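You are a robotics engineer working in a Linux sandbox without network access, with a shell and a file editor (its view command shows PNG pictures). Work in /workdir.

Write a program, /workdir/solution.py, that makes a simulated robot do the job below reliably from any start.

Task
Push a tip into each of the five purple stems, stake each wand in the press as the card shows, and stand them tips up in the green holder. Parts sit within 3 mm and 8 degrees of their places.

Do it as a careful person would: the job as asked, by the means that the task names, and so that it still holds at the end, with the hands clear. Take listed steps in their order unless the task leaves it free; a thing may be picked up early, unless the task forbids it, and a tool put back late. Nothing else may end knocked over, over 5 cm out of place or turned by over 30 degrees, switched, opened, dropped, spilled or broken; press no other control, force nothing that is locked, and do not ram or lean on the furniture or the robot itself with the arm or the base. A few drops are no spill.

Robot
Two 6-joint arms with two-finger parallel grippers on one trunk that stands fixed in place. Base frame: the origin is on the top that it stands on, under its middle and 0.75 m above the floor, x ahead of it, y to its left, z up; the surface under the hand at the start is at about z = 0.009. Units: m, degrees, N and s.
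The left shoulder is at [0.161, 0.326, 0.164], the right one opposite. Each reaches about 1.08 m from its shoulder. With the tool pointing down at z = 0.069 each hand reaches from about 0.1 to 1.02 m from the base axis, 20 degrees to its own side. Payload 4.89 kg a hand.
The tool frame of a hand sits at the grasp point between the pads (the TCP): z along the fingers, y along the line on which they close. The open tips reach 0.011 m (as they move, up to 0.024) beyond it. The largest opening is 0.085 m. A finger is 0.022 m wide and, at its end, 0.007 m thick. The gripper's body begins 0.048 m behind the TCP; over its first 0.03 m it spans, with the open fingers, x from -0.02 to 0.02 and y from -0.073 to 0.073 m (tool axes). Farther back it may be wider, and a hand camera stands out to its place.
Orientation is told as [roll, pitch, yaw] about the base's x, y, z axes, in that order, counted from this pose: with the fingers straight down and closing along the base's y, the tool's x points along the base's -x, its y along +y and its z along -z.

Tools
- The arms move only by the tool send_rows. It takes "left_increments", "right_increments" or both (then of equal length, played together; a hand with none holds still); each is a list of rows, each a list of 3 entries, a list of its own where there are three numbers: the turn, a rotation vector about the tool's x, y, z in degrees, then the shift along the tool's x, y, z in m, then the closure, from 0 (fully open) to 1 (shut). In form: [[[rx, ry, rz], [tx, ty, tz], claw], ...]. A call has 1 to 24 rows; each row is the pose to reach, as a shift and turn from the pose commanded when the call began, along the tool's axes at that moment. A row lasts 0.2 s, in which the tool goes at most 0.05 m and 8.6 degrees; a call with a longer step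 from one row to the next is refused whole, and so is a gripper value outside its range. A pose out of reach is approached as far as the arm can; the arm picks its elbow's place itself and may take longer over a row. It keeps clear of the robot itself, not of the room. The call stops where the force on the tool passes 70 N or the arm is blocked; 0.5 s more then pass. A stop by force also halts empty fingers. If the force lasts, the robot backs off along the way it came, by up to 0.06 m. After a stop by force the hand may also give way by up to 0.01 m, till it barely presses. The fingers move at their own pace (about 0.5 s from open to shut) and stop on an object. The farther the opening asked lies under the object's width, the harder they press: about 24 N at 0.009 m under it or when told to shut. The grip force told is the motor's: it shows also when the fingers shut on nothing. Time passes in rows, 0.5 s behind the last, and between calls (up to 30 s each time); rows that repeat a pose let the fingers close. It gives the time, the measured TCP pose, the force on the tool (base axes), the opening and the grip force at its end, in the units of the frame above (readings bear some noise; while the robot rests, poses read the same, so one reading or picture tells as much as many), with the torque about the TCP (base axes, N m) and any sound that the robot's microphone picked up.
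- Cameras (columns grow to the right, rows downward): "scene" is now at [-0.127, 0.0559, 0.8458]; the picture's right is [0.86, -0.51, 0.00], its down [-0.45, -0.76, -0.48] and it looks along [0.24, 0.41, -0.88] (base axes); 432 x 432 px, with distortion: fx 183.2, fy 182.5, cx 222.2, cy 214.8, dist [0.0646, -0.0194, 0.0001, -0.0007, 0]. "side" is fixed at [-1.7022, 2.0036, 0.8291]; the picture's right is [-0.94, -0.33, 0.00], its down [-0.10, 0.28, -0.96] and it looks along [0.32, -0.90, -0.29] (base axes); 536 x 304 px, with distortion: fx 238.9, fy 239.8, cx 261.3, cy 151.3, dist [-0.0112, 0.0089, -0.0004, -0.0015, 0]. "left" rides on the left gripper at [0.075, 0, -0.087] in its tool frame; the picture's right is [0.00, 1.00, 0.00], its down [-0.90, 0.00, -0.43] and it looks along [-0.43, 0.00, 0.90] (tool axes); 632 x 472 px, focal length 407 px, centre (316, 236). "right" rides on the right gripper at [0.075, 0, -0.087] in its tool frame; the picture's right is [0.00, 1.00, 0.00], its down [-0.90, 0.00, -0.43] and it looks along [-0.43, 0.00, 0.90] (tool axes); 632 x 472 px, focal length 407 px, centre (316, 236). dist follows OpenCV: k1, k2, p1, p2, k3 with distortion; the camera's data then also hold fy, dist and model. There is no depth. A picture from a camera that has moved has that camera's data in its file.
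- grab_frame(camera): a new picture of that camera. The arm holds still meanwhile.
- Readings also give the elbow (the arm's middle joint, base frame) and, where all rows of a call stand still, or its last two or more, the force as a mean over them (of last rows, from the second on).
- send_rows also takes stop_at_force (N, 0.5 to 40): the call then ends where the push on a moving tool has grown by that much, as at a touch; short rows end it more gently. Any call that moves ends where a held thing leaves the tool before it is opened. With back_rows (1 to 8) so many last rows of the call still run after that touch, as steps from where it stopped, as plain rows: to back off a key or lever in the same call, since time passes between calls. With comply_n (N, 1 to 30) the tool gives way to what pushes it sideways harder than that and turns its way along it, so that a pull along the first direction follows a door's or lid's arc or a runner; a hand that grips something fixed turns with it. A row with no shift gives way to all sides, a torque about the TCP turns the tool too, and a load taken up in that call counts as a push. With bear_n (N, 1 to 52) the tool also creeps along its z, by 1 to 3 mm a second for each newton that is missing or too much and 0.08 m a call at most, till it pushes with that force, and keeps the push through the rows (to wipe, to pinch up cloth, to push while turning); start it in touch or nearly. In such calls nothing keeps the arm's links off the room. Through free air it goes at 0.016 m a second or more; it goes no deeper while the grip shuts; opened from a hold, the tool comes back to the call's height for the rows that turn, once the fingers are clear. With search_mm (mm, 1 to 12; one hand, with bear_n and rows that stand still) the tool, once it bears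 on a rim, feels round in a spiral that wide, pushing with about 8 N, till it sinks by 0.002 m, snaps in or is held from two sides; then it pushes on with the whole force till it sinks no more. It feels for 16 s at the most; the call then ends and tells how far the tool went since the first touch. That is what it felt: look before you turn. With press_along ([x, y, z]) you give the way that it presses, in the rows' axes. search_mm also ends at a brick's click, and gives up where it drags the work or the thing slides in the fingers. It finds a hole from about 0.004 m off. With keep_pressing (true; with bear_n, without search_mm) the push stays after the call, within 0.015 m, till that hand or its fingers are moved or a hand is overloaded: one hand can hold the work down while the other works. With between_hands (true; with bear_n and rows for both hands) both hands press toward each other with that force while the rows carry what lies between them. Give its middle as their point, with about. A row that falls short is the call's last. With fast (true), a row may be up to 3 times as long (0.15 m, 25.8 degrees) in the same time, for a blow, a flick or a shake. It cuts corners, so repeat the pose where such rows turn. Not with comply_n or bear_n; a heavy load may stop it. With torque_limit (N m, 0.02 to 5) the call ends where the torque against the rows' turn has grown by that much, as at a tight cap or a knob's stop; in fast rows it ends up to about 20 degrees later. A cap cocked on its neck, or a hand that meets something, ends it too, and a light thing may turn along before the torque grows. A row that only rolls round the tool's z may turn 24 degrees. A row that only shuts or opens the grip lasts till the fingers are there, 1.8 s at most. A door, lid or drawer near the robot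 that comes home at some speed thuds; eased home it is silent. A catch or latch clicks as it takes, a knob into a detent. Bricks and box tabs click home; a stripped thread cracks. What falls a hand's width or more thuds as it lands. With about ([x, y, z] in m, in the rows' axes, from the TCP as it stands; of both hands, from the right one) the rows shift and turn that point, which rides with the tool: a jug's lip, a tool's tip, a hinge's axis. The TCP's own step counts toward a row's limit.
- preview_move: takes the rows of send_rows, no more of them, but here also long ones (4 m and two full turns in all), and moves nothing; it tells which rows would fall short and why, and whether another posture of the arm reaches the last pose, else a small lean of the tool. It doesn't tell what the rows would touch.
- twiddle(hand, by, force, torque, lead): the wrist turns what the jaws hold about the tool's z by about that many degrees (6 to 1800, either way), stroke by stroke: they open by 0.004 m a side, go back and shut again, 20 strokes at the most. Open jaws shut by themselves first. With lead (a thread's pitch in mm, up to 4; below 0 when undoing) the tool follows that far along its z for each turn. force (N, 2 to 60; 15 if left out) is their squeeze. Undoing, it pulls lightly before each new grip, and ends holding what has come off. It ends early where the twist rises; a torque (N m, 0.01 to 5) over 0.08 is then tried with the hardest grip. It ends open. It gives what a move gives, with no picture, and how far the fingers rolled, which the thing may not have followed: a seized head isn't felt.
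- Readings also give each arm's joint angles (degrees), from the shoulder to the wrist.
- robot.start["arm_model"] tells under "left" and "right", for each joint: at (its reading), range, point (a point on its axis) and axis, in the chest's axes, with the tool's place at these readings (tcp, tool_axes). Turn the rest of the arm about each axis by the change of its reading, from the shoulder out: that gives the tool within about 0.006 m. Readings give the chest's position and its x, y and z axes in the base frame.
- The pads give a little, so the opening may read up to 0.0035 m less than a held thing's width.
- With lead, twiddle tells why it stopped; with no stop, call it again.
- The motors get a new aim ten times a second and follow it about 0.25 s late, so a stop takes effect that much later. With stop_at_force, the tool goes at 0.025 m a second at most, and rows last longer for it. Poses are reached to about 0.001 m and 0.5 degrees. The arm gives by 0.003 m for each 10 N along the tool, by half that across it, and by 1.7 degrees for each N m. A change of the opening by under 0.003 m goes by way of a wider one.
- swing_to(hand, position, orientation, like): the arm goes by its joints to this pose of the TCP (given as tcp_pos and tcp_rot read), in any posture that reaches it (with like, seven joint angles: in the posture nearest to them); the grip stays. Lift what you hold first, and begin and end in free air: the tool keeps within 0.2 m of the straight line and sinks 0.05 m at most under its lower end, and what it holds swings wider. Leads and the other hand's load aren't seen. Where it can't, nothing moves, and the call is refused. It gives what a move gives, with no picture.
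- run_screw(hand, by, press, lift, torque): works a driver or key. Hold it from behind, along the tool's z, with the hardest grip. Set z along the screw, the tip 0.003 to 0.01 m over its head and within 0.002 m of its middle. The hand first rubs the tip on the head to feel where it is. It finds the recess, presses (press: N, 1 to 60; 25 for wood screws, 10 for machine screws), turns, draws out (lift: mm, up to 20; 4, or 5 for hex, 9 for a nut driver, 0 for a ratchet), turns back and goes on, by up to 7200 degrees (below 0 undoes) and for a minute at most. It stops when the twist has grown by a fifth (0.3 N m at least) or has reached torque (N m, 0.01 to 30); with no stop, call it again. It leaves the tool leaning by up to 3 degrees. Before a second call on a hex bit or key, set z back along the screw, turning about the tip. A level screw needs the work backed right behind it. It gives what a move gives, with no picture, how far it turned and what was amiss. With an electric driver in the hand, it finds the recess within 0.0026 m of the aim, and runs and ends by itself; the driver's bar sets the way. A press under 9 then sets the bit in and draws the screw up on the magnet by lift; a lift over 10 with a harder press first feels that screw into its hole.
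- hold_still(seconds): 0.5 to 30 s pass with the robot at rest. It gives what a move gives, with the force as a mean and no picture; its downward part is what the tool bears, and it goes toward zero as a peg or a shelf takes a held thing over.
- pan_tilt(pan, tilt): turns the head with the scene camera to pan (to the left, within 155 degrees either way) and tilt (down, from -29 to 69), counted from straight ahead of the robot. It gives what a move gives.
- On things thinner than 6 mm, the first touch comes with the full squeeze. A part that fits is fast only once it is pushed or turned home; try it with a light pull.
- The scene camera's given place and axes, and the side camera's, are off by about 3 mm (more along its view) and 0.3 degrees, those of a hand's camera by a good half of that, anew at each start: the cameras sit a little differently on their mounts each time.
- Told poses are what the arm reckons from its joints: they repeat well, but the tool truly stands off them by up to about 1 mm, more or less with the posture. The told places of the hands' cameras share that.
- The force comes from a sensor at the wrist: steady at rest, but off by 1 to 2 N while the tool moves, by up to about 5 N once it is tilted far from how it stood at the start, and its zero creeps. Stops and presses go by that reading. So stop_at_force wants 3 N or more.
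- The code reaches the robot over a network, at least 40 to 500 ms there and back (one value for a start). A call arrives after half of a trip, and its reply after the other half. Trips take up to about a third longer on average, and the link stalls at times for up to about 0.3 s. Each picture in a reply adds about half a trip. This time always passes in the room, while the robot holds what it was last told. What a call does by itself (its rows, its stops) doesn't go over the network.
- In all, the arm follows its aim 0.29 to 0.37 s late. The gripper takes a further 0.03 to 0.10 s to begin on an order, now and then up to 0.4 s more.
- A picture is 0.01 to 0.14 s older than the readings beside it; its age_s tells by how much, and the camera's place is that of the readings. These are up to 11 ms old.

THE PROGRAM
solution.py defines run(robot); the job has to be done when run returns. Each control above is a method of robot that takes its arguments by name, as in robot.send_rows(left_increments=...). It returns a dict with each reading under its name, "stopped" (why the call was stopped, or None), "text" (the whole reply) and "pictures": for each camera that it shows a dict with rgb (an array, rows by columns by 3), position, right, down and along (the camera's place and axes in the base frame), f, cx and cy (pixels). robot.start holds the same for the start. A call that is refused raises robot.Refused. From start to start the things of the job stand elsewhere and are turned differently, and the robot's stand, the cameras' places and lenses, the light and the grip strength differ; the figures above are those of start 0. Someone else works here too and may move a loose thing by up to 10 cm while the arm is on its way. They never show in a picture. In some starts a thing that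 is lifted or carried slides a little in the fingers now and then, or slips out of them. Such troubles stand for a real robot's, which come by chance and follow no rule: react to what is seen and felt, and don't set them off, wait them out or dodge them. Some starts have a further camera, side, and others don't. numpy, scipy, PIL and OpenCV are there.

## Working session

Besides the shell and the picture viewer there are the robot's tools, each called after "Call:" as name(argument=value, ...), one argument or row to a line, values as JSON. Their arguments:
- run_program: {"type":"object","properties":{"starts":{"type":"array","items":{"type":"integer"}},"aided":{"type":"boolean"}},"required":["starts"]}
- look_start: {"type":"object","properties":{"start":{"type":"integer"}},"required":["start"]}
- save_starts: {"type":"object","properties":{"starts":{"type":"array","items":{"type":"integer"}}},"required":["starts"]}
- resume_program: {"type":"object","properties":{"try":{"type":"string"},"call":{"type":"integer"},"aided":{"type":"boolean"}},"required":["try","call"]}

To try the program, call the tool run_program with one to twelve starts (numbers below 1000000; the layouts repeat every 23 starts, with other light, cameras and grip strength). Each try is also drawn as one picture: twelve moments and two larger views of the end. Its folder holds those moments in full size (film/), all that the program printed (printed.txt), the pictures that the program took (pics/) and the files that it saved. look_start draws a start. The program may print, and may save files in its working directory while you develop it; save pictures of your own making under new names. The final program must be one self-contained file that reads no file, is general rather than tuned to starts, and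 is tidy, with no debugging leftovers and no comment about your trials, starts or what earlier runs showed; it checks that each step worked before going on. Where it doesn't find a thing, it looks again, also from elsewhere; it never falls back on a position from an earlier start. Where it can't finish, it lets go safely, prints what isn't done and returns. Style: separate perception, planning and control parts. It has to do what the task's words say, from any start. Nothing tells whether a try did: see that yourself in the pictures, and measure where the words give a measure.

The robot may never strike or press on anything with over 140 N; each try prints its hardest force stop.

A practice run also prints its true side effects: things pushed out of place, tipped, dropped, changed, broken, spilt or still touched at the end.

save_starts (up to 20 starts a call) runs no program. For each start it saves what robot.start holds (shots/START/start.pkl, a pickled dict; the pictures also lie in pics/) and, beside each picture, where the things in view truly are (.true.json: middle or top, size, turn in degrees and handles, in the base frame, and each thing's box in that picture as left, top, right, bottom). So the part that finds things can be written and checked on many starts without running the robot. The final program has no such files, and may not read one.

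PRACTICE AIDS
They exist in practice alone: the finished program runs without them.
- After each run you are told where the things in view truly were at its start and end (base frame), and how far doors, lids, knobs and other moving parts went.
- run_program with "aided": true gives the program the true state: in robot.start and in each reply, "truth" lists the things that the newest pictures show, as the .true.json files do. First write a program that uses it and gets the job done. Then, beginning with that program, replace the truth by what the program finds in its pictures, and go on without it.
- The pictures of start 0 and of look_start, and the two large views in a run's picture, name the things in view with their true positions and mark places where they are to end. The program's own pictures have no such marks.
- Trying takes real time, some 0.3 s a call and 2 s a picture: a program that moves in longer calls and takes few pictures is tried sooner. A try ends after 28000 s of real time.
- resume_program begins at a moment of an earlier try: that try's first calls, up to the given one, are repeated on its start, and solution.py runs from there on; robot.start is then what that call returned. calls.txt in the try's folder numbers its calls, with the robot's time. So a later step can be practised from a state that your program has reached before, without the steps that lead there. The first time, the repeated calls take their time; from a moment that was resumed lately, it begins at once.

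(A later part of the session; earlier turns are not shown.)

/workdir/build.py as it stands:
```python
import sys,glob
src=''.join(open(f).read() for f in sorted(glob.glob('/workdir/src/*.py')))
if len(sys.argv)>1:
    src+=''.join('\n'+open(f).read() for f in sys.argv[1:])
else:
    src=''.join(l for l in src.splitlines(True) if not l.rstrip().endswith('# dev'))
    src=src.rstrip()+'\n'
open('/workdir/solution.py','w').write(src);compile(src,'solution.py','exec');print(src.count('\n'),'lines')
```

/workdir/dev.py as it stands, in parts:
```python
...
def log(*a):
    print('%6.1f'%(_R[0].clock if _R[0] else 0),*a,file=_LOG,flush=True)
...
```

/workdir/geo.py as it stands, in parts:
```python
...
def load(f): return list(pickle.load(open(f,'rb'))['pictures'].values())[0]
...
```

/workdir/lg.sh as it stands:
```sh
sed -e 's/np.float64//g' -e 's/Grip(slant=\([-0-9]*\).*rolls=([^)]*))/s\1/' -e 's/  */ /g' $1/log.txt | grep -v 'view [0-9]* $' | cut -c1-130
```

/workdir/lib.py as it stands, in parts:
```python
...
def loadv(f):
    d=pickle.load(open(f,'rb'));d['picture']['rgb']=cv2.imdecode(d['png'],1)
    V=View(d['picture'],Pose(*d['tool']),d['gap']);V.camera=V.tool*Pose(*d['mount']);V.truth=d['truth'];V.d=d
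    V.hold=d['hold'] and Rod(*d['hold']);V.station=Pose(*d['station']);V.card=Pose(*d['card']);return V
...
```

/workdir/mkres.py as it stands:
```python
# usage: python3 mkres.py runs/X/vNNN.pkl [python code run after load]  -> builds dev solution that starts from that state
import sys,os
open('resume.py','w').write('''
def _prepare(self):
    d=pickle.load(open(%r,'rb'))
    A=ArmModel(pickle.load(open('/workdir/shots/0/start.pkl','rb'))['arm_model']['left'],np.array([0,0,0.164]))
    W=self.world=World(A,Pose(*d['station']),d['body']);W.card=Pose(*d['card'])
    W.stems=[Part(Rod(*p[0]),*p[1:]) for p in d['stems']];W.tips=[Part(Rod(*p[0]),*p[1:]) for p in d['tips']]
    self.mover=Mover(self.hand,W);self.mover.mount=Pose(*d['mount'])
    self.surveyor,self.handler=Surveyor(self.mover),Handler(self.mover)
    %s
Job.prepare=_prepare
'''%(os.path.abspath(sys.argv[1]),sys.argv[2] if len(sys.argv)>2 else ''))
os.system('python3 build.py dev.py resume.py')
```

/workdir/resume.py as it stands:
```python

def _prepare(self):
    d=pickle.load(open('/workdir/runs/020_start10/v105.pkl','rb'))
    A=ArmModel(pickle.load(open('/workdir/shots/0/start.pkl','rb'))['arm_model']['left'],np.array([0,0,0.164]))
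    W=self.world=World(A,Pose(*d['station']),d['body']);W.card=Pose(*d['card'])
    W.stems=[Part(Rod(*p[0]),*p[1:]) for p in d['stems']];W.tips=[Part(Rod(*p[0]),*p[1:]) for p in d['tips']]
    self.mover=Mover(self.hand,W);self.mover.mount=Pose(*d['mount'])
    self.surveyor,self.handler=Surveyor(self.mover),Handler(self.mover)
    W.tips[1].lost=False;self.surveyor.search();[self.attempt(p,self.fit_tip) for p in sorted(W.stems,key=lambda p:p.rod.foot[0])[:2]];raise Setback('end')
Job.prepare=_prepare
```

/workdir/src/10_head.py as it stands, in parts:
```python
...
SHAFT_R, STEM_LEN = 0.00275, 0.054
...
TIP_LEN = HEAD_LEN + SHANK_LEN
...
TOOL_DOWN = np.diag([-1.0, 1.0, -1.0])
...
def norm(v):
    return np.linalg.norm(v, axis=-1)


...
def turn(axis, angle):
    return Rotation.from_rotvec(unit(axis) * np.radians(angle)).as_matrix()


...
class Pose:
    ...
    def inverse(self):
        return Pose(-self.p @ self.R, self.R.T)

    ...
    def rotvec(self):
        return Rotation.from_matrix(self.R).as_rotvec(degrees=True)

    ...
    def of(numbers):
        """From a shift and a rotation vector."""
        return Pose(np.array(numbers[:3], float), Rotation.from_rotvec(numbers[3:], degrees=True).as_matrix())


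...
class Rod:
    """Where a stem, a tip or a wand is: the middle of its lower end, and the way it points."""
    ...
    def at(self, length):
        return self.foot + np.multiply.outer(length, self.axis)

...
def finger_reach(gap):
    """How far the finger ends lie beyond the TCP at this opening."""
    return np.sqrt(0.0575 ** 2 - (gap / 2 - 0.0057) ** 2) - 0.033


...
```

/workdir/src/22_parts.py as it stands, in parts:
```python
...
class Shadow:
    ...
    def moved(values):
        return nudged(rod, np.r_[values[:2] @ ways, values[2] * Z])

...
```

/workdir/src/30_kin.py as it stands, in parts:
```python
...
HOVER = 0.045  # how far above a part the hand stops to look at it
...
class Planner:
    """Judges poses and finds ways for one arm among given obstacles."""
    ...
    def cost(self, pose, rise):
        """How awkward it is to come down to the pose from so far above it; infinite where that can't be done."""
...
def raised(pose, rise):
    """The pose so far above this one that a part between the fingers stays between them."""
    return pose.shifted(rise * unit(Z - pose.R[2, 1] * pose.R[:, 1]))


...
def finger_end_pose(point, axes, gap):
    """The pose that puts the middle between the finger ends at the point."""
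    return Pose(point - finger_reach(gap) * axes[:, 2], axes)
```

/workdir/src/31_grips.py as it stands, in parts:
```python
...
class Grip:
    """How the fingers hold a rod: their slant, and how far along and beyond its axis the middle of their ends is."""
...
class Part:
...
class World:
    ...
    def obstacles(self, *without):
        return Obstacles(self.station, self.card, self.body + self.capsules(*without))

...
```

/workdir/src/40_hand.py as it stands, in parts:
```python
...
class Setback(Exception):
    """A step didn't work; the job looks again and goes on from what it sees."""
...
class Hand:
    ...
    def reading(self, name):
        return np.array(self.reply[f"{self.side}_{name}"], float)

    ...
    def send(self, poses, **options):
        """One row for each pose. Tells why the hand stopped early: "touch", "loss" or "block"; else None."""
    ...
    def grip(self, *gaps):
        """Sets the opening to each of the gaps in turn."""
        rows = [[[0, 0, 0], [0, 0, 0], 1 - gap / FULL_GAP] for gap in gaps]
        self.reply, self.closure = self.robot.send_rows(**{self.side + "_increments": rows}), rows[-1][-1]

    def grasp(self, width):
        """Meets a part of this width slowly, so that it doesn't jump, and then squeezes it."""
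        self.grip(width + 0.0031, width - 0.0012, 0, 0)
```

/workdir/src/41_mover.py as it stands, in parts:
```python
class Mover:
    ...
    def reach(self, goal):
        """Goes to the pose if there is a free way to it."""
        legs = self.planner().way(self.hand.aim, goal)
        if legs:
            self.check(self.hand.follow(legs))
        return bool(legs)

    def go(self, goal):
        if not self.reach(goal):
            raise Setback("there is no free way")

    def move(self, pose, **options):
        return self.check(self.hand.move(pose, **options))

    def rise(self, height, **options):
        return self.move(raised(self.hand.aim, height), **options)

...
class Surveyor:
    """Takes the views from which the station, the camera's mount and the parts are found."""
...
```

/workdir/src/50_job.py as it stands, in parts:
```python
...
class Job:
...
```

```bash
cd /workdir && for s in 3:205 7:238 9:274 9:636; do r=${s%:*}; t=${s#*:}; echo == $s; awk -v t=$t '$2>t-7 && $2<t+5' runs/028_start$r/trace.txt | cut -c1-150; done; ls runs/028_start9 | head -5; ls runs/028_start9/film | head -30; cat > x.py <<'EOF'
from lib import *
for r,n in ((3,87),(7,112),(9,122),(9,260)):
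    for f in sorted(glob.glob('runs/028_start%d/v*.pkl'%r)):
        k=int(f[-7:-4])
        if n<k<n+14:
            V=loadv(f);print(r,k,[(np.array(t['centre']).round(4).tolist(),t.get('tilt')) for t in V.truth if 'tip' in t['name']][:3])
EOF
python3 x.py
```

```text
== 3:205
88 199.6 12 [225.9 775.   98.4] [-0.2, 0.0, 104.7] [0.0, -0.5, 0.4] 0.018 0.0 
89 200.9 2 [225.9 775.   83.9] [-0.2, 0.0, 104.7] [-0.4, -0.7, 1.2] 0.018 0.1 
90 203.2 7 [225.8 774.8  53.4] [-0.2, 0.0, 104.7] [0.3, -1.0, 0.8] 0.018 0.1 
91 205.3 4 [228.  776.3  53.7] [-0.9, -0.2, 105.3] [8.1, 4.1, 0.4] 0.0053 39.2 
92 207.5 6 [225.7 775.2  81.7] [0.2, -0.2, 104.9] [0.0, -0.7, 0.1] 0.0 34.2 stopped in row 6 (left hand): the held thing left the tool; the comman
== 7:238
111 233.1 9 [267.5 724.8  98.5] [0.0, 0.0, -135.0] [0.2, -0.6, 0.0] 0.0179 0.1 
112 234.2 2 [267.6 724.6  83.3] [0.0, 0.0, -135.0] [0.5, 0.0, 0.1] 0.0179 0.1 
113 236.4 7 [267.7 724.7  53.3] [0.0, 0.0, -135.0] [0.5, 0.0, 0.1] 0.0179 0.1 
114 238.4 4 [267.7 724.7  53.3] [0.0, 0.0, -135.0] [0.5, -0.2, 0.2] 0.0057 22.8 
115 240.8 6 [267.7 724.3  83.3] [0.0, 0.0, -135.0] [0.6, -0.2, -0.5] 0.0 20.5 stopped in row 6 (left hand): the held thing left the tool; the comman
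== 9:274
127 269.5 11 [225.1 774.1  98. ] [0.2, -0.2, -134.6] [0.0, -0.7, 0.0] 0.018 0.1 
128 270.7 2 [225.  773.9  82.8] [0.2, -0.2, -134.6] [-0.5, 0.3, 0.5] 0.018 0.0 
129 272.9 7 [225.  774.2  52.3] [0.2, -0.2, -134.6] [-1.1, 0.0, 0.9] 0.018 0.0 
130 274.9 4 [225.  774.2  52.2] [0.2, -0.2, -134.6] [-0.7, 0.6, 0.2] 0.0055 20.3 
131 277.1 6 [224.9 775.   82.7] [0.1, 0.0, -134.6] [-0.3, 0.4, -0.5] 0.0 17.5 stopped in row 6 (left hand): the held thing left the tool; the comman
== 9:636
263 630.8 9 [309.9 775.3  98.3] [0.1, 0.2, -134.9] [0.0, -0.5, 0.3] 0.018 0.1 
264 632.0 2 [309.8 775.   83.6] [0.1, 0.2, -134.9] [0.4, -0.4, 0.6] 0.018 0.1 
265 634.2 7 [309.7 774.9  53.4] [0.1, 0.2, -134.9] [0.2, 0.0, -0.3] 0.018 0.0 
266 636.2 4 [311.2 774.1  53.7] [0.3, 0.2, -134.8] [3.8, -2.3, 1.9] 0.0053 19.7 
267 638.3 6 [309.6 774.8  79. ] [0.1, 0.2, -134.9] [0.1, -0.5, -0.2] 0.0 18.0 stopped in row 6 (left hand): the held thing left the tool; the comman
268 640.7 8 [309.6 774.9 119.4] [0.1, 0.2, -134.9] [-0.4, -0.2, -0.3] 0.0 18.2 
calls.txt
film
film.png
log.txt
pics
00_0s.png
01_49s.png
02_98s.png
03_140s.png
04_227s.png
05_352s.png
06_551s.png
07_727s.png
08_903s.png
09_1061s.png
10_1315s.png
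11_1548s.png
3 96 [([0.23, 0.774, 0.028], 1), ([0.268, 0.775, 0.028], 0), ([0.31, 0.775, 0.028], 0)]
3 98 [([0.23, 0.774, 0.028], 1), ([0.268, 0.775, 0.028], 0), ([0.31, 0.775, 0.028], 0)]
3 100 [([0.23, 0.774, 0.028], 1), ([0.268, 0.775, 0.028], 0), ([0.31, 0.775, 0.028], 0)]
7 119 [([0.268, 0.725, 0.028], 0), ([0.31, 0.725, 0.028], 0), ([0.352, 0.725, 0.028], 0)]
7 121 [([0.226, 0.655, 0.073], 0), ([0.268, 0.725, 0.028], 0), ([0.31, 0.725, 0.028], 0)]
9 125 [([0.226, 0.775, 0.028], 0), ([0.268, 0.775, 0.028], 0), ([0.31, 0.775, 0.028], 0)]
9 135 [([0.225, 0.772, 0.031], 1), ([0.268, 0.775, 0.028], 0), ([0.31, 0.775, 0.028], 0)]
9 271 [([0.225, 0.772, 0.031], 1), ([0.308, 0.772, 0.029], 4), ([0.352, 0.775, 0.028], 0)]
9 273 [([0.225, 0.772, 0.031], 1), ([0.268, 0.705, 0.073], 0), ([0.309, 0.771, 0.029], 4)]
```

```bash
cd /workdir && for r in 021 022 023 024 025; do echo == $r; ls runs/${r}_start1 | tr '\n' ' ' | cut -c1-150; echo; head -c 700 runs/${r}_start1/log.txt; sed -n 2,8p runs/${r}_start1/trace.txt | cut -c1-120; done
```

```text
== 021
calls.txt film film.png log.txt pics printed.txt solution.py trace.txt v008.pkl v011.pkl 

   0.0 pick [0.226 0.775 0.014] [ 0. -0.  1.] Grip(slant=0, along=0.015, beyond=np.float64(0.0), width=0.0054, opening=0.018, cost=0.0) -> [0.227 0.705 0.059] 0.06
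 163.1    gap 0.0053 [0.09 0.64 0.32]
 167.5   view 8  TRUE held off [-0.2 -0.1  0.1] tilt 1/0
 167.5    refit [-0.06  0.07  0.  ] [1. 1. 1.] 43
 169.5    line [ 0.09 -1.08  0.3 ]
 171.3    line [-0.21 -0.08 -0.1 ]
 171.3   view 11  TRUE held off [ 0.2  0.1 -0.3] tilt 1/0
 173.7    push False [0.21 0.08 3.1 ] [-0.1 -0.2  1.8] 
 176.8    home False [ 0.62  0.78 -1.4 ] [-0.3 -0.4 10.1] heard: snap
 180.7 PRINT Stopping: end.
 180.7 PRINT Not done: of five stems, 4 lack a tip, 5 aren't staked and 5 don't stand in the green holder.
2 158.9 12 [226.6 775.8  98.6] [0.2, -0.2, 134.9] [0.0, 0.2, -0.1] 0.0182 0.0 
3 159.9 2 [226.7 775.7  83.9] [0.2, -0.1, 134.9] [-0.2, 0.2, 0.5] 0.0182 0.0 
4 162.0 7 [226.5 775.8  54. ] [0.2, -0.2, 134.9] [0.1, -0.1, 0.4] 0.0182 0.1 
5 163.1 1 [226.4 775.7  53.9] [0.3, -0.2, 134.9] [-0.8, -0.7, 0.6] 0.0053 22.8 
6 164.9 6 [226.4 775.7  83.2] [0.2, -0.2, 134.9] [-0.1, -0.1, 0.1] 0.0053 23.6 
7 167.5 9 [227.  705.4 120.6] [0.2, -0.2, 134.9] [0.2, 0.0, 0.1] 0.0053 23.5 
9 169.5 6 [226.3 706.2 106.6] [0.2, -0.2, 134.9] [0.3, 0.3, 0.1] 0.0053 23.9 
== 022
a.png b.png c.png calls.txt d.png e.png film film.png log.txt pics printed.txt solution.py trace.txt 

   0.0 PRINT a [226.6 775.4  53.8] [  0.    0.2 134.9] [0.1 0.2 0.3] 0.0182 0.1 [([0.226, 0.775, 0.028], 0)]
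 162.7 PRINT b [226.4 775.2  53.8] [  0.1   0.1 134.9] [-1.2 -1.1  0.5] 0.0053 24.3 [([0.226, 0.775, 0.028], 0)]
 164.1 PRINT c [226.4 775.2  53.8] [  0.1   0.1 134.9] [-1.4 -1.2  0.6] 0.0053 23.4 [([0.226, 0.775, 0.028], 0)]
 165.1 PRINT d [226.7 775.1  55.7] [  0.    0.2 134.9] [-0.3 -0.6  0.6] 0.0053 23.9 [([0.226, 0.775, 0.03], 0)]
 166.0 PRINT e [226.4 775.   58.7] [  0.    0.2 134.9] [-0.1  0.1 -0.3] 0.0053 23.0 [([0.226, 0.775, 0.033], 0)]
4 164.1 3 [226.4 775.2  53.8] [0.1, 0.1, 134.9] [-1.4, -1.2, 0.6] 0.0053 23.4 
6 165.1 1 [226.7 775.1  55.7] [0.0, 0.2, 134.9] [-0.3, -0.6, 0.6] 0.0053 23.9 
8 166.0 1 [226.4 775.   58.7] [0.0, 0.2, 134.9] [-0.1, 0.1, -0.3] 0.0053 23.0 
== 023
a.png b.png c.png calls.txt d.png e.png f.png film film.png log.txt pics printed.txt solution.py trace.txt 

   0.0 PRINT a [226.  773.5  53.7] [  0.2   0.3 135.1] [-2.5 -6.5  1.8] 0.0053 22.6 [([0.222, 0.777, 0.028], 9)]
 163.8 PRINT b [226.  773.5  53.7] [  0.2   0.3 135. ] [-2.7 -6.4  2. ] 0.0053 24.3 [([0.222, 0.777, 0.028], 9)]
 165.4 PRINT c [226.  773.4  53.8] [  0.1   0.2 135.1] [ 0.1 -0.1  0.5] 0.0182 0.0 [([0.222, 0.777, 0.028], 9)]
 166.5 PRINT d [226.  773.1  53.8] [ -0.1   0.2 135.1] [-0.1 -1.6  0.3] 0.0053 23.7 [([0.222, 0.777, 0.028], 7)]
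 167.4 PRINT e [226.2 773.4  53.8] [  0.3   0.4 135.2] [-2.3 -4.5 -6.3] 0.0053 23.7 [([0.223, 0.777, 0.028], 7)]
 168.4 PRINT f [226.2 773.4  55.8] [  0.3   0.6 135.2] [ -2.5  -3.6 -16.7] 0.0053 23.8 [([0.223, 0.777, 0.028], 6)]
4 165.4 1 [226.  773.4  53.8] [0.1, 0.2, 135.1] [0.1, -0.1, 0.5] 0.0182 0.0 
6 166.5 1 [226.  773.1  53.8] [-0.1, 0.2, 135.1] [-0.1, -1.6, 0.3] 0.0053 23.7 
8 167.4 1 [226.2 773.4  53.8] [0.3, 0.4, 135.2] [-2.3, -4.5, -6.3] 0.0053 23.7 
10 168.4 1 [226.2 773.4  55.8] [0.3, 0.6, 135.2] [-2.5, -3.6, -16.7] 0.0053 23.8 
== 024
calls.txt film film.png log.txt pics printed.txt solution.py trace.txt 

 259.4 PRINT 20 shut POP 1.8 6.3 0.0053 [([0.225, 0.777, 0.028], 0)]
 280.9 PRINT 24 shut POP 1.6 3.8 0.0053 [([0.267, 0.778, 0.028], 0)]
 628.4 PRINT {'shut': (50, 2, [0.7, 2.6, 6.3]), 'two': (50, 0, [0.7, 2.6, 3.0])}
2 164.5 1 [226.  776.   53.7] [0.0, 0.1, 117.4] [-0.4, -0.4, 0.8] 0.0056 23.9 
3 165.5 1 [226.  776.   53.7] [0.0, 0.1, 117.4] [-0.1, -0.4, 0.9] 0.0182 0.1 
4 167.2 5 [227.4 774.6  53.8] [0.0, 0.1, 131.3] [0.5, 0.0, 0.2] 0.0182 0.0 
5 168.8 3 [227.2 774.5  53.7] [0.0, 0.1, 131.2] [-0.7, -0.5, 0.3] 0.0056 23.3 
6 169.9 1 [227.2 774.6  53.7] [0.0, 0.1, 131.2] [0.1, 0.0, 0.2] 0.0182 0.0 
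7 171.1 3 [227.2 774.6  53.7] [0.0, 0.1, 137.5] [0.0, 0.3, 0.0] 0.0182 0.0 
8 172.2 1 [226.9 774.5  53.7] [0.1, 0.1, 137.5] [-1.3, -0.7, 0.6] 0.0056 23.9 
== 025
calls.txt film film.png log.txt pics printed.txt solution.py trace.txt 

 204.5 PRINT shut 23.6 0.0053 0.3:-1.0N -0.9:0.8N 1.2:-0.4N -1.0:0.0N 1.6:4.5N POP [([0.223, 0.774, 0.029], 2)]
 609.0 PRINT two 4.8 0.0056 0.8:-0.3N -0.8:-0.0N 1.1:-1.6N -1.4:1.2N 1.2:-3.2N -2.2:2.5N 1.7:-2.0N -1.8:3.2N 2.1:-2.0N -2.4:2.3N 2.0:-2.5N
 718.2 PRINT light 3.2 0.0059 -0.0:-0.5N -0.5:0.1N 0.6:-1.7N -0.8:0.7N 1.2:-2.1N -1.7:2.8N 2.3:-1.4N -1.7:2.5N 2.3:-2.0N -1.9:4.5N 2.3:-2.0N
 852.2 PRINT ramp 23.0 0.0053 0.6:-0.5N -1.0:0.5N 0.6:-1.2N -1.3:0.7N 1.2:-1.4N -1.9:2.7N 1.3:-2.8N -2.2:2.8N 1.7:-2.5N -3.1:3.6N 2.4:-4.3N
 861.9 PRINT high 20.9 0.0 0.3:2.4N POP [([0.396, 0.776, 0.029], 8)]
2 167.5 11 [225.9 774.3  53. ] [-0.3, 0.1, 135.5] [0.7, 0.7, 0.6] 0.005 24.0 
3 168.5 1 [226.  774.4  53. ] [0.2, 0.1, 135.5] [0.4, 0.4, 0.1] 0.0182 0.1 
5 170.5 6 [226.6 775.6  52.7] [0.0, 0.2, 155.4] [0.3, -0.2, 0.1] 0.0182 0.1 
6 175.5 11 [226.3 775.2  52.9] [0.1, 0.2, 155.4] [-0.6, -0.7, 0.0] 0.005 23.3 
7 176.6 1 [226.3 775.3  52.9] [0.1, 0.2, 155.4] [-0.3, -0.4, -0.1] 0.0182 0.1 
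9 179.5 11 [225.1 774.1  52.9] [0.0, 0.1, 119.0] [0.5, 0.7, -0.2] 0.0182 0.1 
10 185.0 11 [225.9 774.6  53.8] [-0.3, 0.1, 119.0] [0.9, 0.8, 0.4] 0.005 23.9 
```

```bash
cd /workdir && sed -n 124,128p runs/028_start9/calls.txt | cut -c1-150; cat > e1.py <<'EOF'
def experiment(self,W):
    h,m=self.hand,self.mover;g=np.random.default_rng(1);tap=_R[0]
    holes=W.holes('black');alive=[0,1,2,3,4];W.tips=[Part(x,TIP_LEN) for x in holes]
    def truth(k):
        h.robot.grab_frame(camera='left')
        ts=[t for t in tap.truth if 'tip' in t['name']]
        t=min(ts,key=lambda t:norm(t['centre']-holes[k].at(0.014)))
        return ((t['centre']-holes[k].at(0.014))*1000).round(0).astype(int).tolist(),t.get('tilt')
    modes={'light':(0.0085,0.0032,0.0032),'full':(0.0085,0.0042,0,0)}
    h.grip(0.018)
    for mode,n in (('light',50),('full',50)):
        for i in range(n):
            if not alive: return
            k=alive[(i//10)%len(alive)]
            R=Rotation.from_euler('z',[-135,105,135,-150,-120][(i//10)%5]+g.uniform(-3,3),degrees=True).as_matrix()@TOOL_DOWN
            pose=finger_end_pose(holes[k].at(0.015)+g.normal(0,0.0005,3),R,0.0054)
            if norm(pose.p-h.aim.p)>0.01 or norm((h.aim.inverse()*pose).rotvec())>10:
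                m.rise(0.04);m.go(raised(pose,0.04))
            h.move(pose,rest=1);f0=h.force
            h.grip(*modes[mode]);f1=h.force;gf=h.reading('grasp_force');gap=h.gap
            st=h.send([raised(h.aim,r) for r in (0.002,0.0035)]);f2=h.force
            t=truth(k);h.grip(0.018)
            bad=norm(np.array(t[0][:2]))>2.3 or t[1]>3 or norm(f2-f0)>3 or st
            log(mode,i,k,gf,gap,(f1-f0).round(1),(f2-f0).round(1),t,'BAD' if bad else '')
            if bad:
                t=truth(k);log('   after',t)
                if norm(np.array(t[0]))>1.5 or t[1]>3: alive.remove(k)
EOF
python3 - <<'EOF'
s=open('/workdir/mkres.py').read()
s=s.replace("os.system('python3 build.py dev.py resume.py')","os.system('python3 build.py dev.py resume.py '+' '.join(sys.argv[3:]))")
open('/workdir/mkres.py','w').write(s)
EOF
python3 mkres.py runs/028_start9/v125.pkl "experiment(self,W);raise Setback('end')" e1.py
```

```text
124 263.3 s send_rows
125 263.4 s grab_frame
126 266.4 s send_rows
127 269.5 s send_rows
128 270.7 s send_rows
1975 lines
```

Call:
resume_program(
  try="028_start9",
  call=125,
  aided=true,
)

```text
start 9: the program ran to its end; ended at 553 s after 224 calls; force stops 0; side effects: none; picture: runs/029_start9/film.png
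truly, at the start (base frame, m): purple stem middle [0.358, 0.639, 0.027], turned -144.0 degrees; purple stem middle [0.448, 0.78, 0.027], turned -158.0 degrees; doe foot tip middle [0.352, 0.775, 0.028], turned 90.0 degrees; doe foot tip middle [0.394, 0.775, 0.028], turned 90.0 degrees; batch press air lever middle [0.486, 0.22, 0.044], turned to 0.0 degrees (shut 90.0, open 0.0); staking card middle [0.606, 0.628, 0.12], turned -91.0 degrees; second light switch rocker middle [0.686, 0.687, 0.443], turned to 7.0 degrees (shut -7.0, open 7.0); light switch rocker middle [0.686, 0.714, 0.443], turned to 7.0 degrees (shut -7.0, open 7.0)
truly, at the end (base frame, m): purple stem middle [0.268, 0.705, 0.038], turned -129.0 degrees; purple stem middle [0.195, 0.641, 0.009], turned -21.0 degrees; purple stem middle [0.31, 0.705, 0.038], turned -143.0 degrees; doe foot tip middle [0.224, 0.776, 0.029], turned 64.0 degrees; doe foot tip middle [0.267, 0.778, 0.028], turned 108.0 degrees; doe foot tip middle [0.31, 0.775, 0.028], turned 107.0 degrees; sample set leaflet middle [0.249, 0.608, -0.207], turned -90.0 degrees; staking card middle [0.606, 0.628, 0.12], turned -91.0 degrees
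truly, parts that move: batch press air lever turns from 90 (shut) to 0 (open) degrees: 0 at the start, 0 to 0 on the way, 0 at the end; second light switch rocker turns from -7 (shut) to 7 (open) degrees: 7 at the start, 7 to 7 on the way, 7 at the end; light switch rocker turns from -7 (shut) to 7 (open) degrees: 7 at the start, 7 to 7 on the way, 7 at the end
Stopping: there is no free way.
Not done: of five stems, 5 lack a tip, 5 aren't staked and 5 don't stand in the green holder.
```

```bash
cd /workdir && ./lg.sh runs/029_start9
```

```text
 275.5 light 0 0 5.2 0.0055 [ 0.4 -0.5 0.3] [-0.1 0. -0.4] ([0, 0, 5], 0) 
 281.5 light 1 0 5.3 0.0053 [ 0.8 -0.3 -0.3] [0.3 0. 0.5] ([-1, 0, 4], 2) 
 287.4 light 2 0 19.6 0.0053 [0. 0. 0.1] [ 0.1 -0.2 -0.1] ([0, 0, 5], 0) 
 293.8 light 3 0 19.6 0.0047 [ 0.5 -0.1 0.2] [ 0.1 -0.4 0.4] ([0, 0, 4], 0) 
 299.9 light 4 0 19.3 0.0047 [0.2 0.1 0.1] [-0.1 0. 0.1] ([0, 0, 4], 0) 
 305.9 light 5 0 5.1 0.0053 [ 1.6 -1.1 0. ] [ 2.2 -2.3 -1.4] ([-1, 1, 4], 2) BAD
 305.9 after ([0, 0, 1], 0)
 312.4 light 6 0 20.0 0.0053 [ 2.6 -2.9 -0.3] [ 2.6 -2.8 -1.6] ([0, 0, 3], 1) BAD
 312.4 after ([0, 0, 1], 0)
 318.8 light 7 0 19.6 0.0053 [ 2.4 -3.1 0.1] [ 2.8 -2.5 -1.1] ([0, 0, 3], 1) BAD
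 318.8 after ([0, 0, 1], 0)
 325.3 light 8 0 19.6 0.0053 [-0.5 0.2 0.1] [-0.4 0.6 -0.2] ([0, 0, 5], 0) 
 331.3 light 9 0 5.0 0.0053 [ 1.6 -1.6 -0.8] [ 0.9 -0.7 -1.7] ([0, 0, 5], 1) 
 344.9 light 10 1 19.8 0.0055 [1.4 2.4 0.3] [ 1.9 -1.8 -0.9] ([0, 1, 5], 3) 
 351.4 light 11 1 19.7 0.0053 [0.5 0.8 0. ] [ 0.2 1.7 -9.4] ([-1, 3, 1], 2) BAD
 351.4 after ([-1, 3, 1], 3)
 362.3 light 12 2 6.1 0.0055 [ 0.1 0. -0.5] [-0.2 0.1 -0.2] ([0, 0, 5], 0) 
 368.7 light 13 2 19.7 0.0053 [-0.1 -0.1 0.2] [0. 0.2 0.3] ([0, -1, 5], 3) 
 374.6 light 14 2 19.4 0.0047 [0.3 0.7 0.6] [0. 0. 0.2] ([0, 0, 5], 0) 
 380.8 light 15 2 5.4 0.0053 [0.1 0.1 0.1] [-0.3 0.2 -1. ] ([0, 0, 5], 0) 
 387.0 light 16 2 19.8 0.0053 [1.4 0.4 0.1] [ 0.3 0.6 -0.6] ([0, 0, 4], 0) 
 393.3 light 17 2 4.9 0.0047 [-0.5 1.4 0.2] [-0.3 0.4 -0.7] ([0, 0, 5], 2) 
 399.3 light 18 2 5.8 0.0053 [-0.8 -0.2 0.2] [ 0.3 -0.4 -0.8] ([0, 0, 4], 1) 
 405.8 light 19 2 19.4 0.0053 [ 0.8 -0.3 0.2] [ 0.3 0. -0.4] ([0, 0, 4], 0) 
 417.4 light 20 3 19.7 0.0055 [-0.4 0.4 0.1] [-0.8 0.3 -0.6] ([0, 0, 4], 0) 
 423.8 light 21 3 19.0 0.0053 [-0.6 0.4 0.2] [-0.1 0.3 -0.5] ([0, 0, 4], 1) 
 429.9 light 22 3 19.7 0.0053 [-0.2 0. 0.3] [-0.2 0.1 -0.2] ([0, 0, 5], 0) 
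 435.9 light 23 3 20.0 0.0047 [-0.1 -0.1 -0.3] [-0.1 0.1 -0.9] ([0, 0, 5], 0) 
 441.0 light 24 3 6.1 0.0053 [ 0.2 -0.2 -0.2] [ 1. -0.2 -0.2] ([0, 0, 4], 0) 
 447.4 light 25 3 19.3 0.0053 [-0.5 -0.3 -0.2] [-0.4 -0.4 -0.3] ([0, 0, 4], 0) 
 453.3 light 26 3 5.3 0.0053 [ 0.3 -0.1 -0.4] [ 0.4 -0.6 -1.3] ([0, 0, 4], 0) 
 459.7 light 27 3 19.9 0.0053 [ 0.4 -0.4 -0.2] [-0.3 -0.4 -0.1] ([0, 0, 5], 0) 
 465.6 light 28 3 5.4 0.0053 [-1.2 -0.6 -0.6] [-1.1 -0.3 -0.3] ([0, 0, 5], 1) 
 471.6 light 29 3 19.5 0.0053 [-0.1 0.3 0.1] [ 0.6 -0.2 0.2] ([0, 0, 4], 0) 
 484.0 light 30 4 19.5 0.0053 [-0.5 0.2 0. ] [ 0.1 0. -0.4] ([0, 0, 4], 0) 
 490.0 light 31 4 19.6 0.0053 [-0.3 0.4 0.1] [ 0. 0.2 -0.4] ([0, 0, 4], 0) 
 495.9 light 32 4 19.3 0.0053 [0.3 0.2 0.4] [-0.1 0.2 -0.8] ([0, 0, 4], 0) 
 502.5 light 33 4 19.6 0.0053 [-0.2 0.1 -0.3] [ 0. -0.3 -0.5] ([0, 0, 4], 0) 
 508.7 light 34 4 19.7 0.0047 [ 0.9 -1.3 -0.2] [-0.3 -0.3 -0.8] ([0, 0, 4], 0) 
 515.2 light 35 4 19.6 0.0053 [ 0.5 -0.4 -0.2] [-0.6 0. -0.5] ([0, 0, 4], 0) 
 521.2 light 36 4 5.6 0.0053 [ 0. 0.2 -0.2] [ 0. -0.4 -0.5] ([0, 0, 4], 1) 
 527.2 light 37 4 19.6 0.0053 [ 0.8 -1.2 0.1] [ 0.4 -2.4 -0.9] ([0, 1, 4], 1) 
 533.5 light 38 4 19.0 0.0053 [ 0.7 -1.3 -0.1] [-0.4 -0.8 -1. ] ([0, 0, 4], 0) 
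 539.9 light 39 4 19.6 0.0053 [-0.3 0.5 0.7] [-0.5 0.1 -0.4] ([0, 0, 4], 1) 
 551.6 light 40 0 7.0 0.0065 [-2.2 -1.6 -0.5] [-4.8 0.8 -4.7] ([-2, 1, 2], 5) BAD
 551.6 after ([-2, 1, 2], 5)
 553.4 PRINT Stopping: there is no free way.
 553.4 PRINT Not done: of five stems, 5 lack a tip, 5 aren't staked and 5 don't stand in the green holder.
```

```bash
cd /workdir && tail -3 runs/029_start9/calls.txt; cat > e1.py <<'EOF'
def experiment(self,W):
    h,m=self.hand,self.mover;g=np.random.default_rng(1);tap=_R[0]
    holes=W.holes('black');W.tips=[Part(x,TIP_LEN) for x in holes[2:]]
    def truth(k):
        h.robot.grab_frame(camera='left')
        ts=[t for t in tap.truth if 'tip' in t['name']]
        t=min(ts,key=lambda t:norm(t['centre']-holes[k].at(0.014)))
        return ((t['centre']-holes[k].at(0.014))*1000).round(0).astype(int).tolist(),t.get('tilt')
    h.grip(0.018);h.move(Pose(np.r_[h.aim.p[:2],0.10],h.aim.R))
    for k,c in ((0,(0.224,0.776)),(1,(0.267,0.778))):
        R=Rotation.from_euler('z',-120,degrees=True).as_matrix()@TOOL_DOWN
        pose=finger_end_pose(np.r_[c,0.025],R,0.0054)
        h.move(raised(pose,0.05));h.move(pose,rest=1);f0=h.force
        h.grasp(0.0054);log('grip',(h.force-f0).round(1),h.gap,truth(k))
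        for i in range(1,8):
            base=raised(pose,0.0015*i)
            if k==0: rows=[base*Pose.of([0,0,0,0,0,a]) for a in (12,24,12,0,-12,-24,-12,0)]
            else:
                piv=Pose(np.array([0,0,finger_reach(0.0054)+0.008]),np.eye(3))
                rows=[base*piv*Pose.of([0,0,0,a,0,0])*piv.inverse() for a in (3,6,3,0,-3,-6,-3,0)]
            st=h.send(rows);log(k,i,st,(h.force-f0).round(1),h.gap,((h.pose.p-pose.p)*1000).round(1),truth(k))
        h.grip(0.018);h.move(raised(pose,0.05))
EOF
python3 mkres.py runs/028_start9/v125.pkl "experiment(self,W);raise Setback('end')" e1.py
```

```text
347 551.6 s send_rows
348 551.8 s grab_frame
349 553.4 s send_rows
1970 lines
```

Call:
resume_program(
  try="029_start9",
  call=349,
  aided=true,
)

```text
start 9: the program ran to its end; ended at 564 s after 9 calls; force stops 0; side effects: batch wand/cap is still touched; picture: runs/030_start9/film.png
truly, at the start (base frame, m): purple stem middle [0.358, 0.639, 0.027], turned -144.0 degrees; purple stem middle [0.448, 0.78, 0.027], turned -158.0 degrees; doe foot tip middle [0.352, 0.775, 0.028], turned 90.0 degrees; doe foot tip middle [0.394, 0.775, 0.028], turned 90.0 degrees; batch press air lever middle [0.486, 0.22, 0.044], turned to 0.0 degrees (shut 90.0, open 0.0); staking card middle [0.606, 0.628, 0.12], turned -91.0 degrees; second light switch rocker middle [0.686, 0.687, 0.443], turned to 7.0 degrees (shut -7.0, open 7.0); light switch rocker middle [0.686, 0.714, 0.443], turned to 7.0 degrees (shut -7.0, open 7.0)
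truly, at the end (base frame, m): purple stem middle [0.195, 0.641, 0.009], turned -21.0 degrees; purple stem middle [0.31, 0.705, 0.038], turned -143.0 degrees; purple stem middle [0.226, 0.705, 0.038], turned 90.0 degrees; doe foot tip middle [0.223, 0.776, 0.029], turned -34.0 degrees; doe foot tip middle [0.267, 0.778, 0.028], turned 108.0 degrees; doe foot tip middle [0.31, 0.775, 0.028], turned 107.0 degrees; sample set leaflet middle [0.249, 0.608, -0.207], turned -90.0 degrees; staking card middle [0.606, 0.628, 0.12], turned -91.0 degrees
truly, parts that move: batch press air lever turns from 90 (shut) to 0 (open) degrees: 0 at the start, 0 to 0 on the way, 0 at the end; second light switch rocker turns from -7 (shut) to 7 (open) degrees: 7 at the start, 7 to 7 on the way, 7 at the end; light switch rocker turns from -7 (shut) to 7 (open) degrees: 7 at the start, 7 to 7 on the way, 7 at the end
Stopping: row 1 steps farther than a row can; nothing moved.
Not done: of five stems, 5 lack a tip, 5 aren't staked and 5 don't stand in the green holder.
```

```bash
cd /workdir; ./lg.sh runs/030_start9
```

```text
 560.8 grip [-2.9 -0.2 -1.2] 0.006 ([-3, 1, 2], 2)
 563.0 STOP None [-2.3 0.5 -1.7] [-0.0009 0.0004 -0.00072169] ['left hand out of reach, approached as far as the arm can: row 6 (r
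 563.0 0 1 block [-2.3 0.7 -2.4] 0.0053 [-0.9 0.4 0.8] ([-3, 1, 2], 0)
 563.0 PRINT Stopping: row 1 steps farther than a row can; nothing moved.
 563.0 PRINT Not done: of five stems, 5 lack a tip, 5 aren't staked and 5 don't stand in the green holder.
```

```bash
cd /workdir && sed -i "s/from_euler('z',-120/from_euler('z',150/; s/h.move(raised(pose,0.05));h.move(pose,rest=1)/m.go(raised(pose,0.05));h.move(pose,rest=1)/" e1.py && python3 mkres.py runs/028_start9/v125.pkl "experiment(self,W);raise Setback('end')" e1.py
```

```text
1970 lines
```

Call:
resume_program(
  try="029_start9",
  call=349,
  aided=true,
)

```text
start 9: the program ran to its end; ended at 620 s after 42 calls; force stops 0; side effects: none; picture: runs/031_start9/film.png
truly, at the start (base frame, m): purple stem middle [0.358, 0.639, 0.027], turned -144.0 degrees; purple stem middle [0.448, 0.78, 0.027], turned -158.0 degrees; doe foot tip middle [0.352, 0.775, 0.028], turned 90.0 degrees; doe foot tip middle [0.394, 0.775, 0.028], turned 90.0 degrees; batch press air lever middle [0.486, 0.22, 0.044], turned to 0.0 degrees (shut 90.0, open 0.0); staking card middle [0.606, 0.628, 0.12], turned -91.0 degrees; second light switch rocker middle [0.686, 0.687, 0.443], turned to 7.0 degrees (shut -7.0, open 7.0); light switch rocker middle [0.686, 0.714, 0.443], turned to 7.0 degrees (shut -7.0, open 7.0)
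truly, at the end (base frame, m): purple stem middle [0.268, 0.705, 0.038], turned -129.0 degrees; purple stem middle [0.195, 0.641, 0.009], turned -21.0 degrees; purple stem middle [0.31, 0.705, 0.038], turned -143.0 degrees; purple stem middle [0.226, 0.705, 0.038], turned 90.0 degrees; doe foot tip middle [0.266, 0.779, 0.028], turned 82.0 degrees; doe foot tip middle [0.31, 0.775, 0.028], turned 107.0 degrees; doe foot tip middle [0.352, 0.775, 0.028], turned 75.0 degrees; staking card middle [0.606, 0.628, 0.12], turned -91.0 degrees; sample set leaflet middle [0.249, 0.608, -0.207], turned -90.0 degrees
truly, parts that move: batch press air lever turns from 90 (shut) to 0 (open) degrees: 0 at the start, 0 to 0 on the way, 0 at the end; second light switch rocker turns from -7 (shut) to 7 (open) degrees: 7 at the start, 7 to 7 on the way, 7 at the end; light switch rocker turns from -7 (shut) to 7 (open) degrees: 7 at the start, 7 to 7 on the way, 7 at the end
Stopping: end.
Not done: of five stems, 5 lack a tip, 5 aren't staked and 5 don't stand in the green holder.
```

```bash
cd /workdir; ./lg.sh runs/031_start9
```

```text
 563.8 grip [-1.3 -2.1 0. ] 0.0053 ([-1, 0, 3], 9)
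 566.4 0 1 None [-1.8 -2.6 -2. ] 0.0053 [ 0.3 -0.8 0.3] ([-2, 1, 3], 7)
 569.1 0 2 None [-1.5 -3.9 -4.4] 0.0055 [ 0.2 -1. 0.9] ([-2, 1, 3], 5)
 571.9 0 3 None [-1.1 -4.9 -6.4] 0.0055 [ 0.2 -0.9 1.9] ([-2, 1, 3], 4)
 574.5 0 4 None [-1. -5.4 -5.9] 0.0053 [ 0.6 -0.7 3.9] ([-2, 1, 3], 4)
 577.3 0 5 None [-0.8 -4.9 -6.1] 0.0053 [ 0.2 -0.9 5.4] ([-2, 1, 3], 3)
 579.9 0 6 None [-1.4 -4.1 -5.9] 0.0053 [ 0.4 -0.7 6.9] ([-2, 1, 3], 3)
 582.5 0 7 None [ 0.1 -5. -5.6] 0.0053 [ 0.4 -0.8 8.3] ([-2, 1, 3], 3)
 598.0 grip [-0.6 -1.9 0.4] 0.0055 ([-1, 4, 1], 2)
 601.3 1 1 None [0.2 0.1 0.1] 0.0053 [-0.2 0. 1. ] ([-2, 4, 1], 5)
 603.9 1 2 None [ 0.3 -0.7 -3.5] 0.0053 [0.4 0.1 1.6] ([-2, 4, 1], 4)
 606.5 1 3 None [ 1. 0.2 -6.1] 0.0053 [0.3 0. 2.3] ([-2, 4, 1], 4)
 609.2 1 4 None [ 0.7 -0.2 -8.7] 0.0053 [0.4 0. 3.4] ([-2, 4, 1], 3)
 611.8 1 5 None [ 1.4 0.7 -9. ] 0.0053 [0.2 0. 5.2] ([-2, 4, 1], 4)
 614.4 1 6 None [ 0. -0.8 -9. ] 0.0053 [0.4 0.1 6.3] ([-1, 4, 1], 3)
 617.0 1 7 None [ 1.4 -0.2 -9.1] 0.0053 [0.4 0. 7.5] ([-1, 4, 1], 3)
 620.4 PRINT Stopping: end.
 620.4 PRINT Not done: of five stems, 5 lack a tip, 5 aren't staked and 5 don't stand in the green holder.
```

```bash
cd /workdir && cat > x.py <<'EOF'
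from lib import *
for r in sorted(glob.glob('runs/028*'))+sorted(glob.glob('runs/020*')):
    o=[]
    for f in sorted(glob.glob(r+'/v*.pkl')):
        d=pickle.load(open(f,'rb'))
        if not d['hold'] or not d['truth']: continue
        T=Pose(*d['tool']);rod=Rod(*d['hold']).moved(T);tip=d['length']==TIP_LEN
        c=rod.at(0.014 if tip else 0.027);ts=[t for t in d['truth'] if t['name']==('doe foot tip' if tip else 'purple stem')]
        if not ts: o.append('?');continue
        t=min(ts,key=lambda t:norm(t['centre']-c));e=(t['centre']-c)@T.R*1000
        if norm(e)>25: o.append('?');continue
        dt=t.get('tilt',0)-rod.lean
        o.append(('T' if tip else 'S' if d['length']==STEM_LEN else 'W')+('%.0f'%norm(e) if norm(e)<1.5 and abs(dt)<2.5 else '%s%+.0f'%(e.round(1),dt)))
    print(r[5:],' '.join(o))
EOF
python3 x.py; grep -h -B3 "left the tool" runs/028_start{7,9}/trace.txt | cut -c1-130 | head -22
```

```text
028_start2 S1 S0 S0 S1 S1 S1 T0 T1 T1 T0 T0 T1 T1 T0 T0 W1 W1 W1 W1 W1 W1 W[ 0.6  0.4 -1.7]+0 W1
028_start3 S1 S1 S1 S1 S1 T1 T1 T[-2.1 -0.5 -0.4]+12 T[-2.3  0.4 -0.4]+12 T0 T1 T0 T1 W1 W1 W1 W1 W1 W1 W[ 0.7 -0.2 -1.4]+0 W1
028_start5 S1 ? ? ? S0 S1 S1 S1 T0 T1 T0 T1 T1 T0 T[-2.3 -0.2 -1.9]+8 T[-1.9  0.4 -1.9]+8 W1 W0 W0 W0 W1 W1 W1 W1
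028_start7 S1 S1 S0 S0 S1 T1 T0 T0 T1 T0 T0 T1 T1 T1 T1 W1 W1 W1 W1 W1 W[ 0.1  0.2 -1.9]-0 W1 W1 W1
028_start8 S1 S0 S1 S0 T0 T1 T1 T1 T1 T1 T1 T1 W0 W0 W1 W1 W1 W1 W1 W1
028_start9 S1 S0 S1 S1 T1 T1 T[ 0.2 -0.5  0.1]+3 T[0.8 0.1 0.1]+3 T0 T1 W1 W[ 0.5 -0.7 -1.8]+1 W[ 0.5 -0.3 -1.4]+0 W1 W[-0.2 -0.2 -1.5]+0 W1
020_start1 S1 S1 S1 S1 S1 T1 T0 T1 T1 T1 T0 W1 W1 W1 W0 W1 W0
020_start10 S1 S1 S1 S1 S1 T1 T1 T0 T1 T0 T0 T1 T0 W1 W0 W1 W1 W1 W1 W1 W1
020_start4 S0 S0 S1 S0 S1 T1 T1 T1 T1 T1 T1 T1 T0 T1 T1 W1 W1 W1 W1 W[-0.2 -0.1 -1.5]+0 W1 W1 W1 W1 W1
112 234.2 2 [267.6 724.6  83.3] [0.0, 0.0, -135.0] [0.5, 0.0, 0.1] 0.0179 0.1 
113 236.4 7 [267.7 724.7  53.3] [0.0, 0.0, -135.0] [0.5, 0.0, 0.1] 0.0179 0.1 
114 238.4 4 [267.7 724.7  53.3] [0.0, 0.0, -135.0] [0.5, -0.2, 0.2] 0.0057 22.8 
115 240.8 6 [267.7 724.3  83.3] [0.0, 0.0, -135.0] [0.6, -0.2, -0.5] 0.0 20.5 stopped in row 6 (left hand): the held thing left th
--
317 646.7 4 [228.1 385.5  64.7] [0.1, -34.8, 179.3] [1.6, 0.8, 0.5] 0.0182 24.3 
318 648.6 6 [227.8 385.2  94.6] [0.1, -34.8, 179.3] [1.4, 0.6, -0.1] 0.0182 25.2 
319 654.6 24 [302.6 193.5 164.4] [45.8, 11.6, 23.5] [1.7, -1.1, 1.3] 0.0182 25.2 
320 659.1 21 [351.8  65.4  75.4] [-0.5, 55.2, -90.4] [1.6, -3.1, 1.7] 0.0 20.4 stopped in row 20 (left hand): the held thing left 
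--
77 162.3 7 [154.4 698.5  60.7] [0.2, 0.1, 150.1] [-0.4, -0.4, 0.5] 0.0208 0.1 
78 164.3 4 [154.5 698.5  60.6] [0.2, 0.1, 150.1] [-0.6, -0.1, 0.6] 0.0055 20.2 
79 166.3 6 [154.5 698.2  90.5] [0.2, 0.1, 150.1] [-0.4, 0.3, 0.5] 0.0055 20.7 
80 168.8 18 [227.1 715.2 140.3] [0.3, -0.3, 137.4] [-1.9, -0.2, 0.2] 0.0 17.9 stopped in row 9 (left hand): the held thing left th
--
102 219.0 7 [147.7 608.6  31.6] [24.8, -13.8, -137.2] [0.7, -1.1, 0.7] 0.012 0.1 
103 220.8 4 [147.7 608.6  31.6] [24.8, -13.8, -137.2] [0.6, -0.9, 0.4] 0.0047 19.0 
104 222.8 6 [138.4 616.6  58.4] [24.8, -13.8, -137.2] [0.3, -0.5, -0.5] 0.0047 18.6 
105 224.8 20 [132.8 646.2  59.3] [19.5, -7.0, -160.2] [-0.3, -0.5, 0.5] 0.0 17.5 stopped in row 7 (left hand): the held thing left
--
128 270.7 2 [225.  773.9  82.8] [0.2, -0.2, -134.6] [-0.5, 0.3, 0.5] 0.018 0.0 
129 272.9 7 [225.  774.2  52.3] [0.2, -0.2, -134.6] [-1.1, 0.0, 0.9] 0.018 0.0 
```

```bash
cd /workdir && cat > e1.py <<'EOF'
def experiment(self):
    W=self.world;h,m=self.hand,self.mover;g=np.random.default_rng(int(W.card.p[0]*1e6));tap=_R[0]
    holes=W.holes('black')
    def truth(k):
        h.robot.grab_frame(camera='left')
        ts=[t for t in tap.truth if 'tip' in t['name']]
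        if not ts: return [0,0,0],0
        t=min(ts,key=lambda t:norm(t['centre']-holes[k].at(0.014)))
        return ((t['centre']-holes[k].at(0.014))@h.aim.R*1000).round(0).astype(int).tolist(),t.get('tilt')
    modes={'A':(0.015,(0.0085,0.0042,0,0)),'B':(0.009,(0.0085,0.0042,0,0)),'C':(0.009,(0.0085,0.0042,0.0042))}
    h.grip(0.014);n=int(g.integers(3))
    for k in range(5):
        P=Planner(W.arm,W.obstacles(W.tips[k]),0.014)
        poses=[(P.cost(p,HOVER)+0.2*g.random(),p) for p in Grip(0,0.015,0,0.0054,0.014,0).poses(holes[k])]
        c,base=min(poses,key=lambda x:x[0])
        if c>1 or not m.reach(raised(base,0.045)): continue
        for i in range(18):
            n+=1;mode='ABC'[n%3];along,gaps=modes[mode]
            pose=finger_end_pose(holes[k].at(along)+g.normal(0,0.0004,3),turn(Z,g.uniform(-5,5))@base.R,0.0054)
            h.move(pose,rest=1);f0=h.force
            h.grip(*gaps);f1=h.force;gf=h.reading('grasp_force');gap=h.gap
            st=h.send([raised(h.aim,r) for r in (0.0025,)]);f2=h.force
            h.send([pose]);h.grip(0.014)
            bad=norm(f2-f0)>2.5 or st or i==17
            t=truth(k) if bad else None
            dead=bad and (norm(np.array(t[0]))>1.8 or t[1]>3)
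            log(mode,k,i,gf,gap,((f1-f0)@pose.R).round(1),((f2-f0)@pose.R).round(1),t,'POP' if dead else '')
            if dead: break
        m.rise(0.05)
    raise Setback('end')
Job.work=experiment
Surveyor.search=lambda s:None
EOF
python3 build.py dev.py e1.py
```

```text
1969 lines
```

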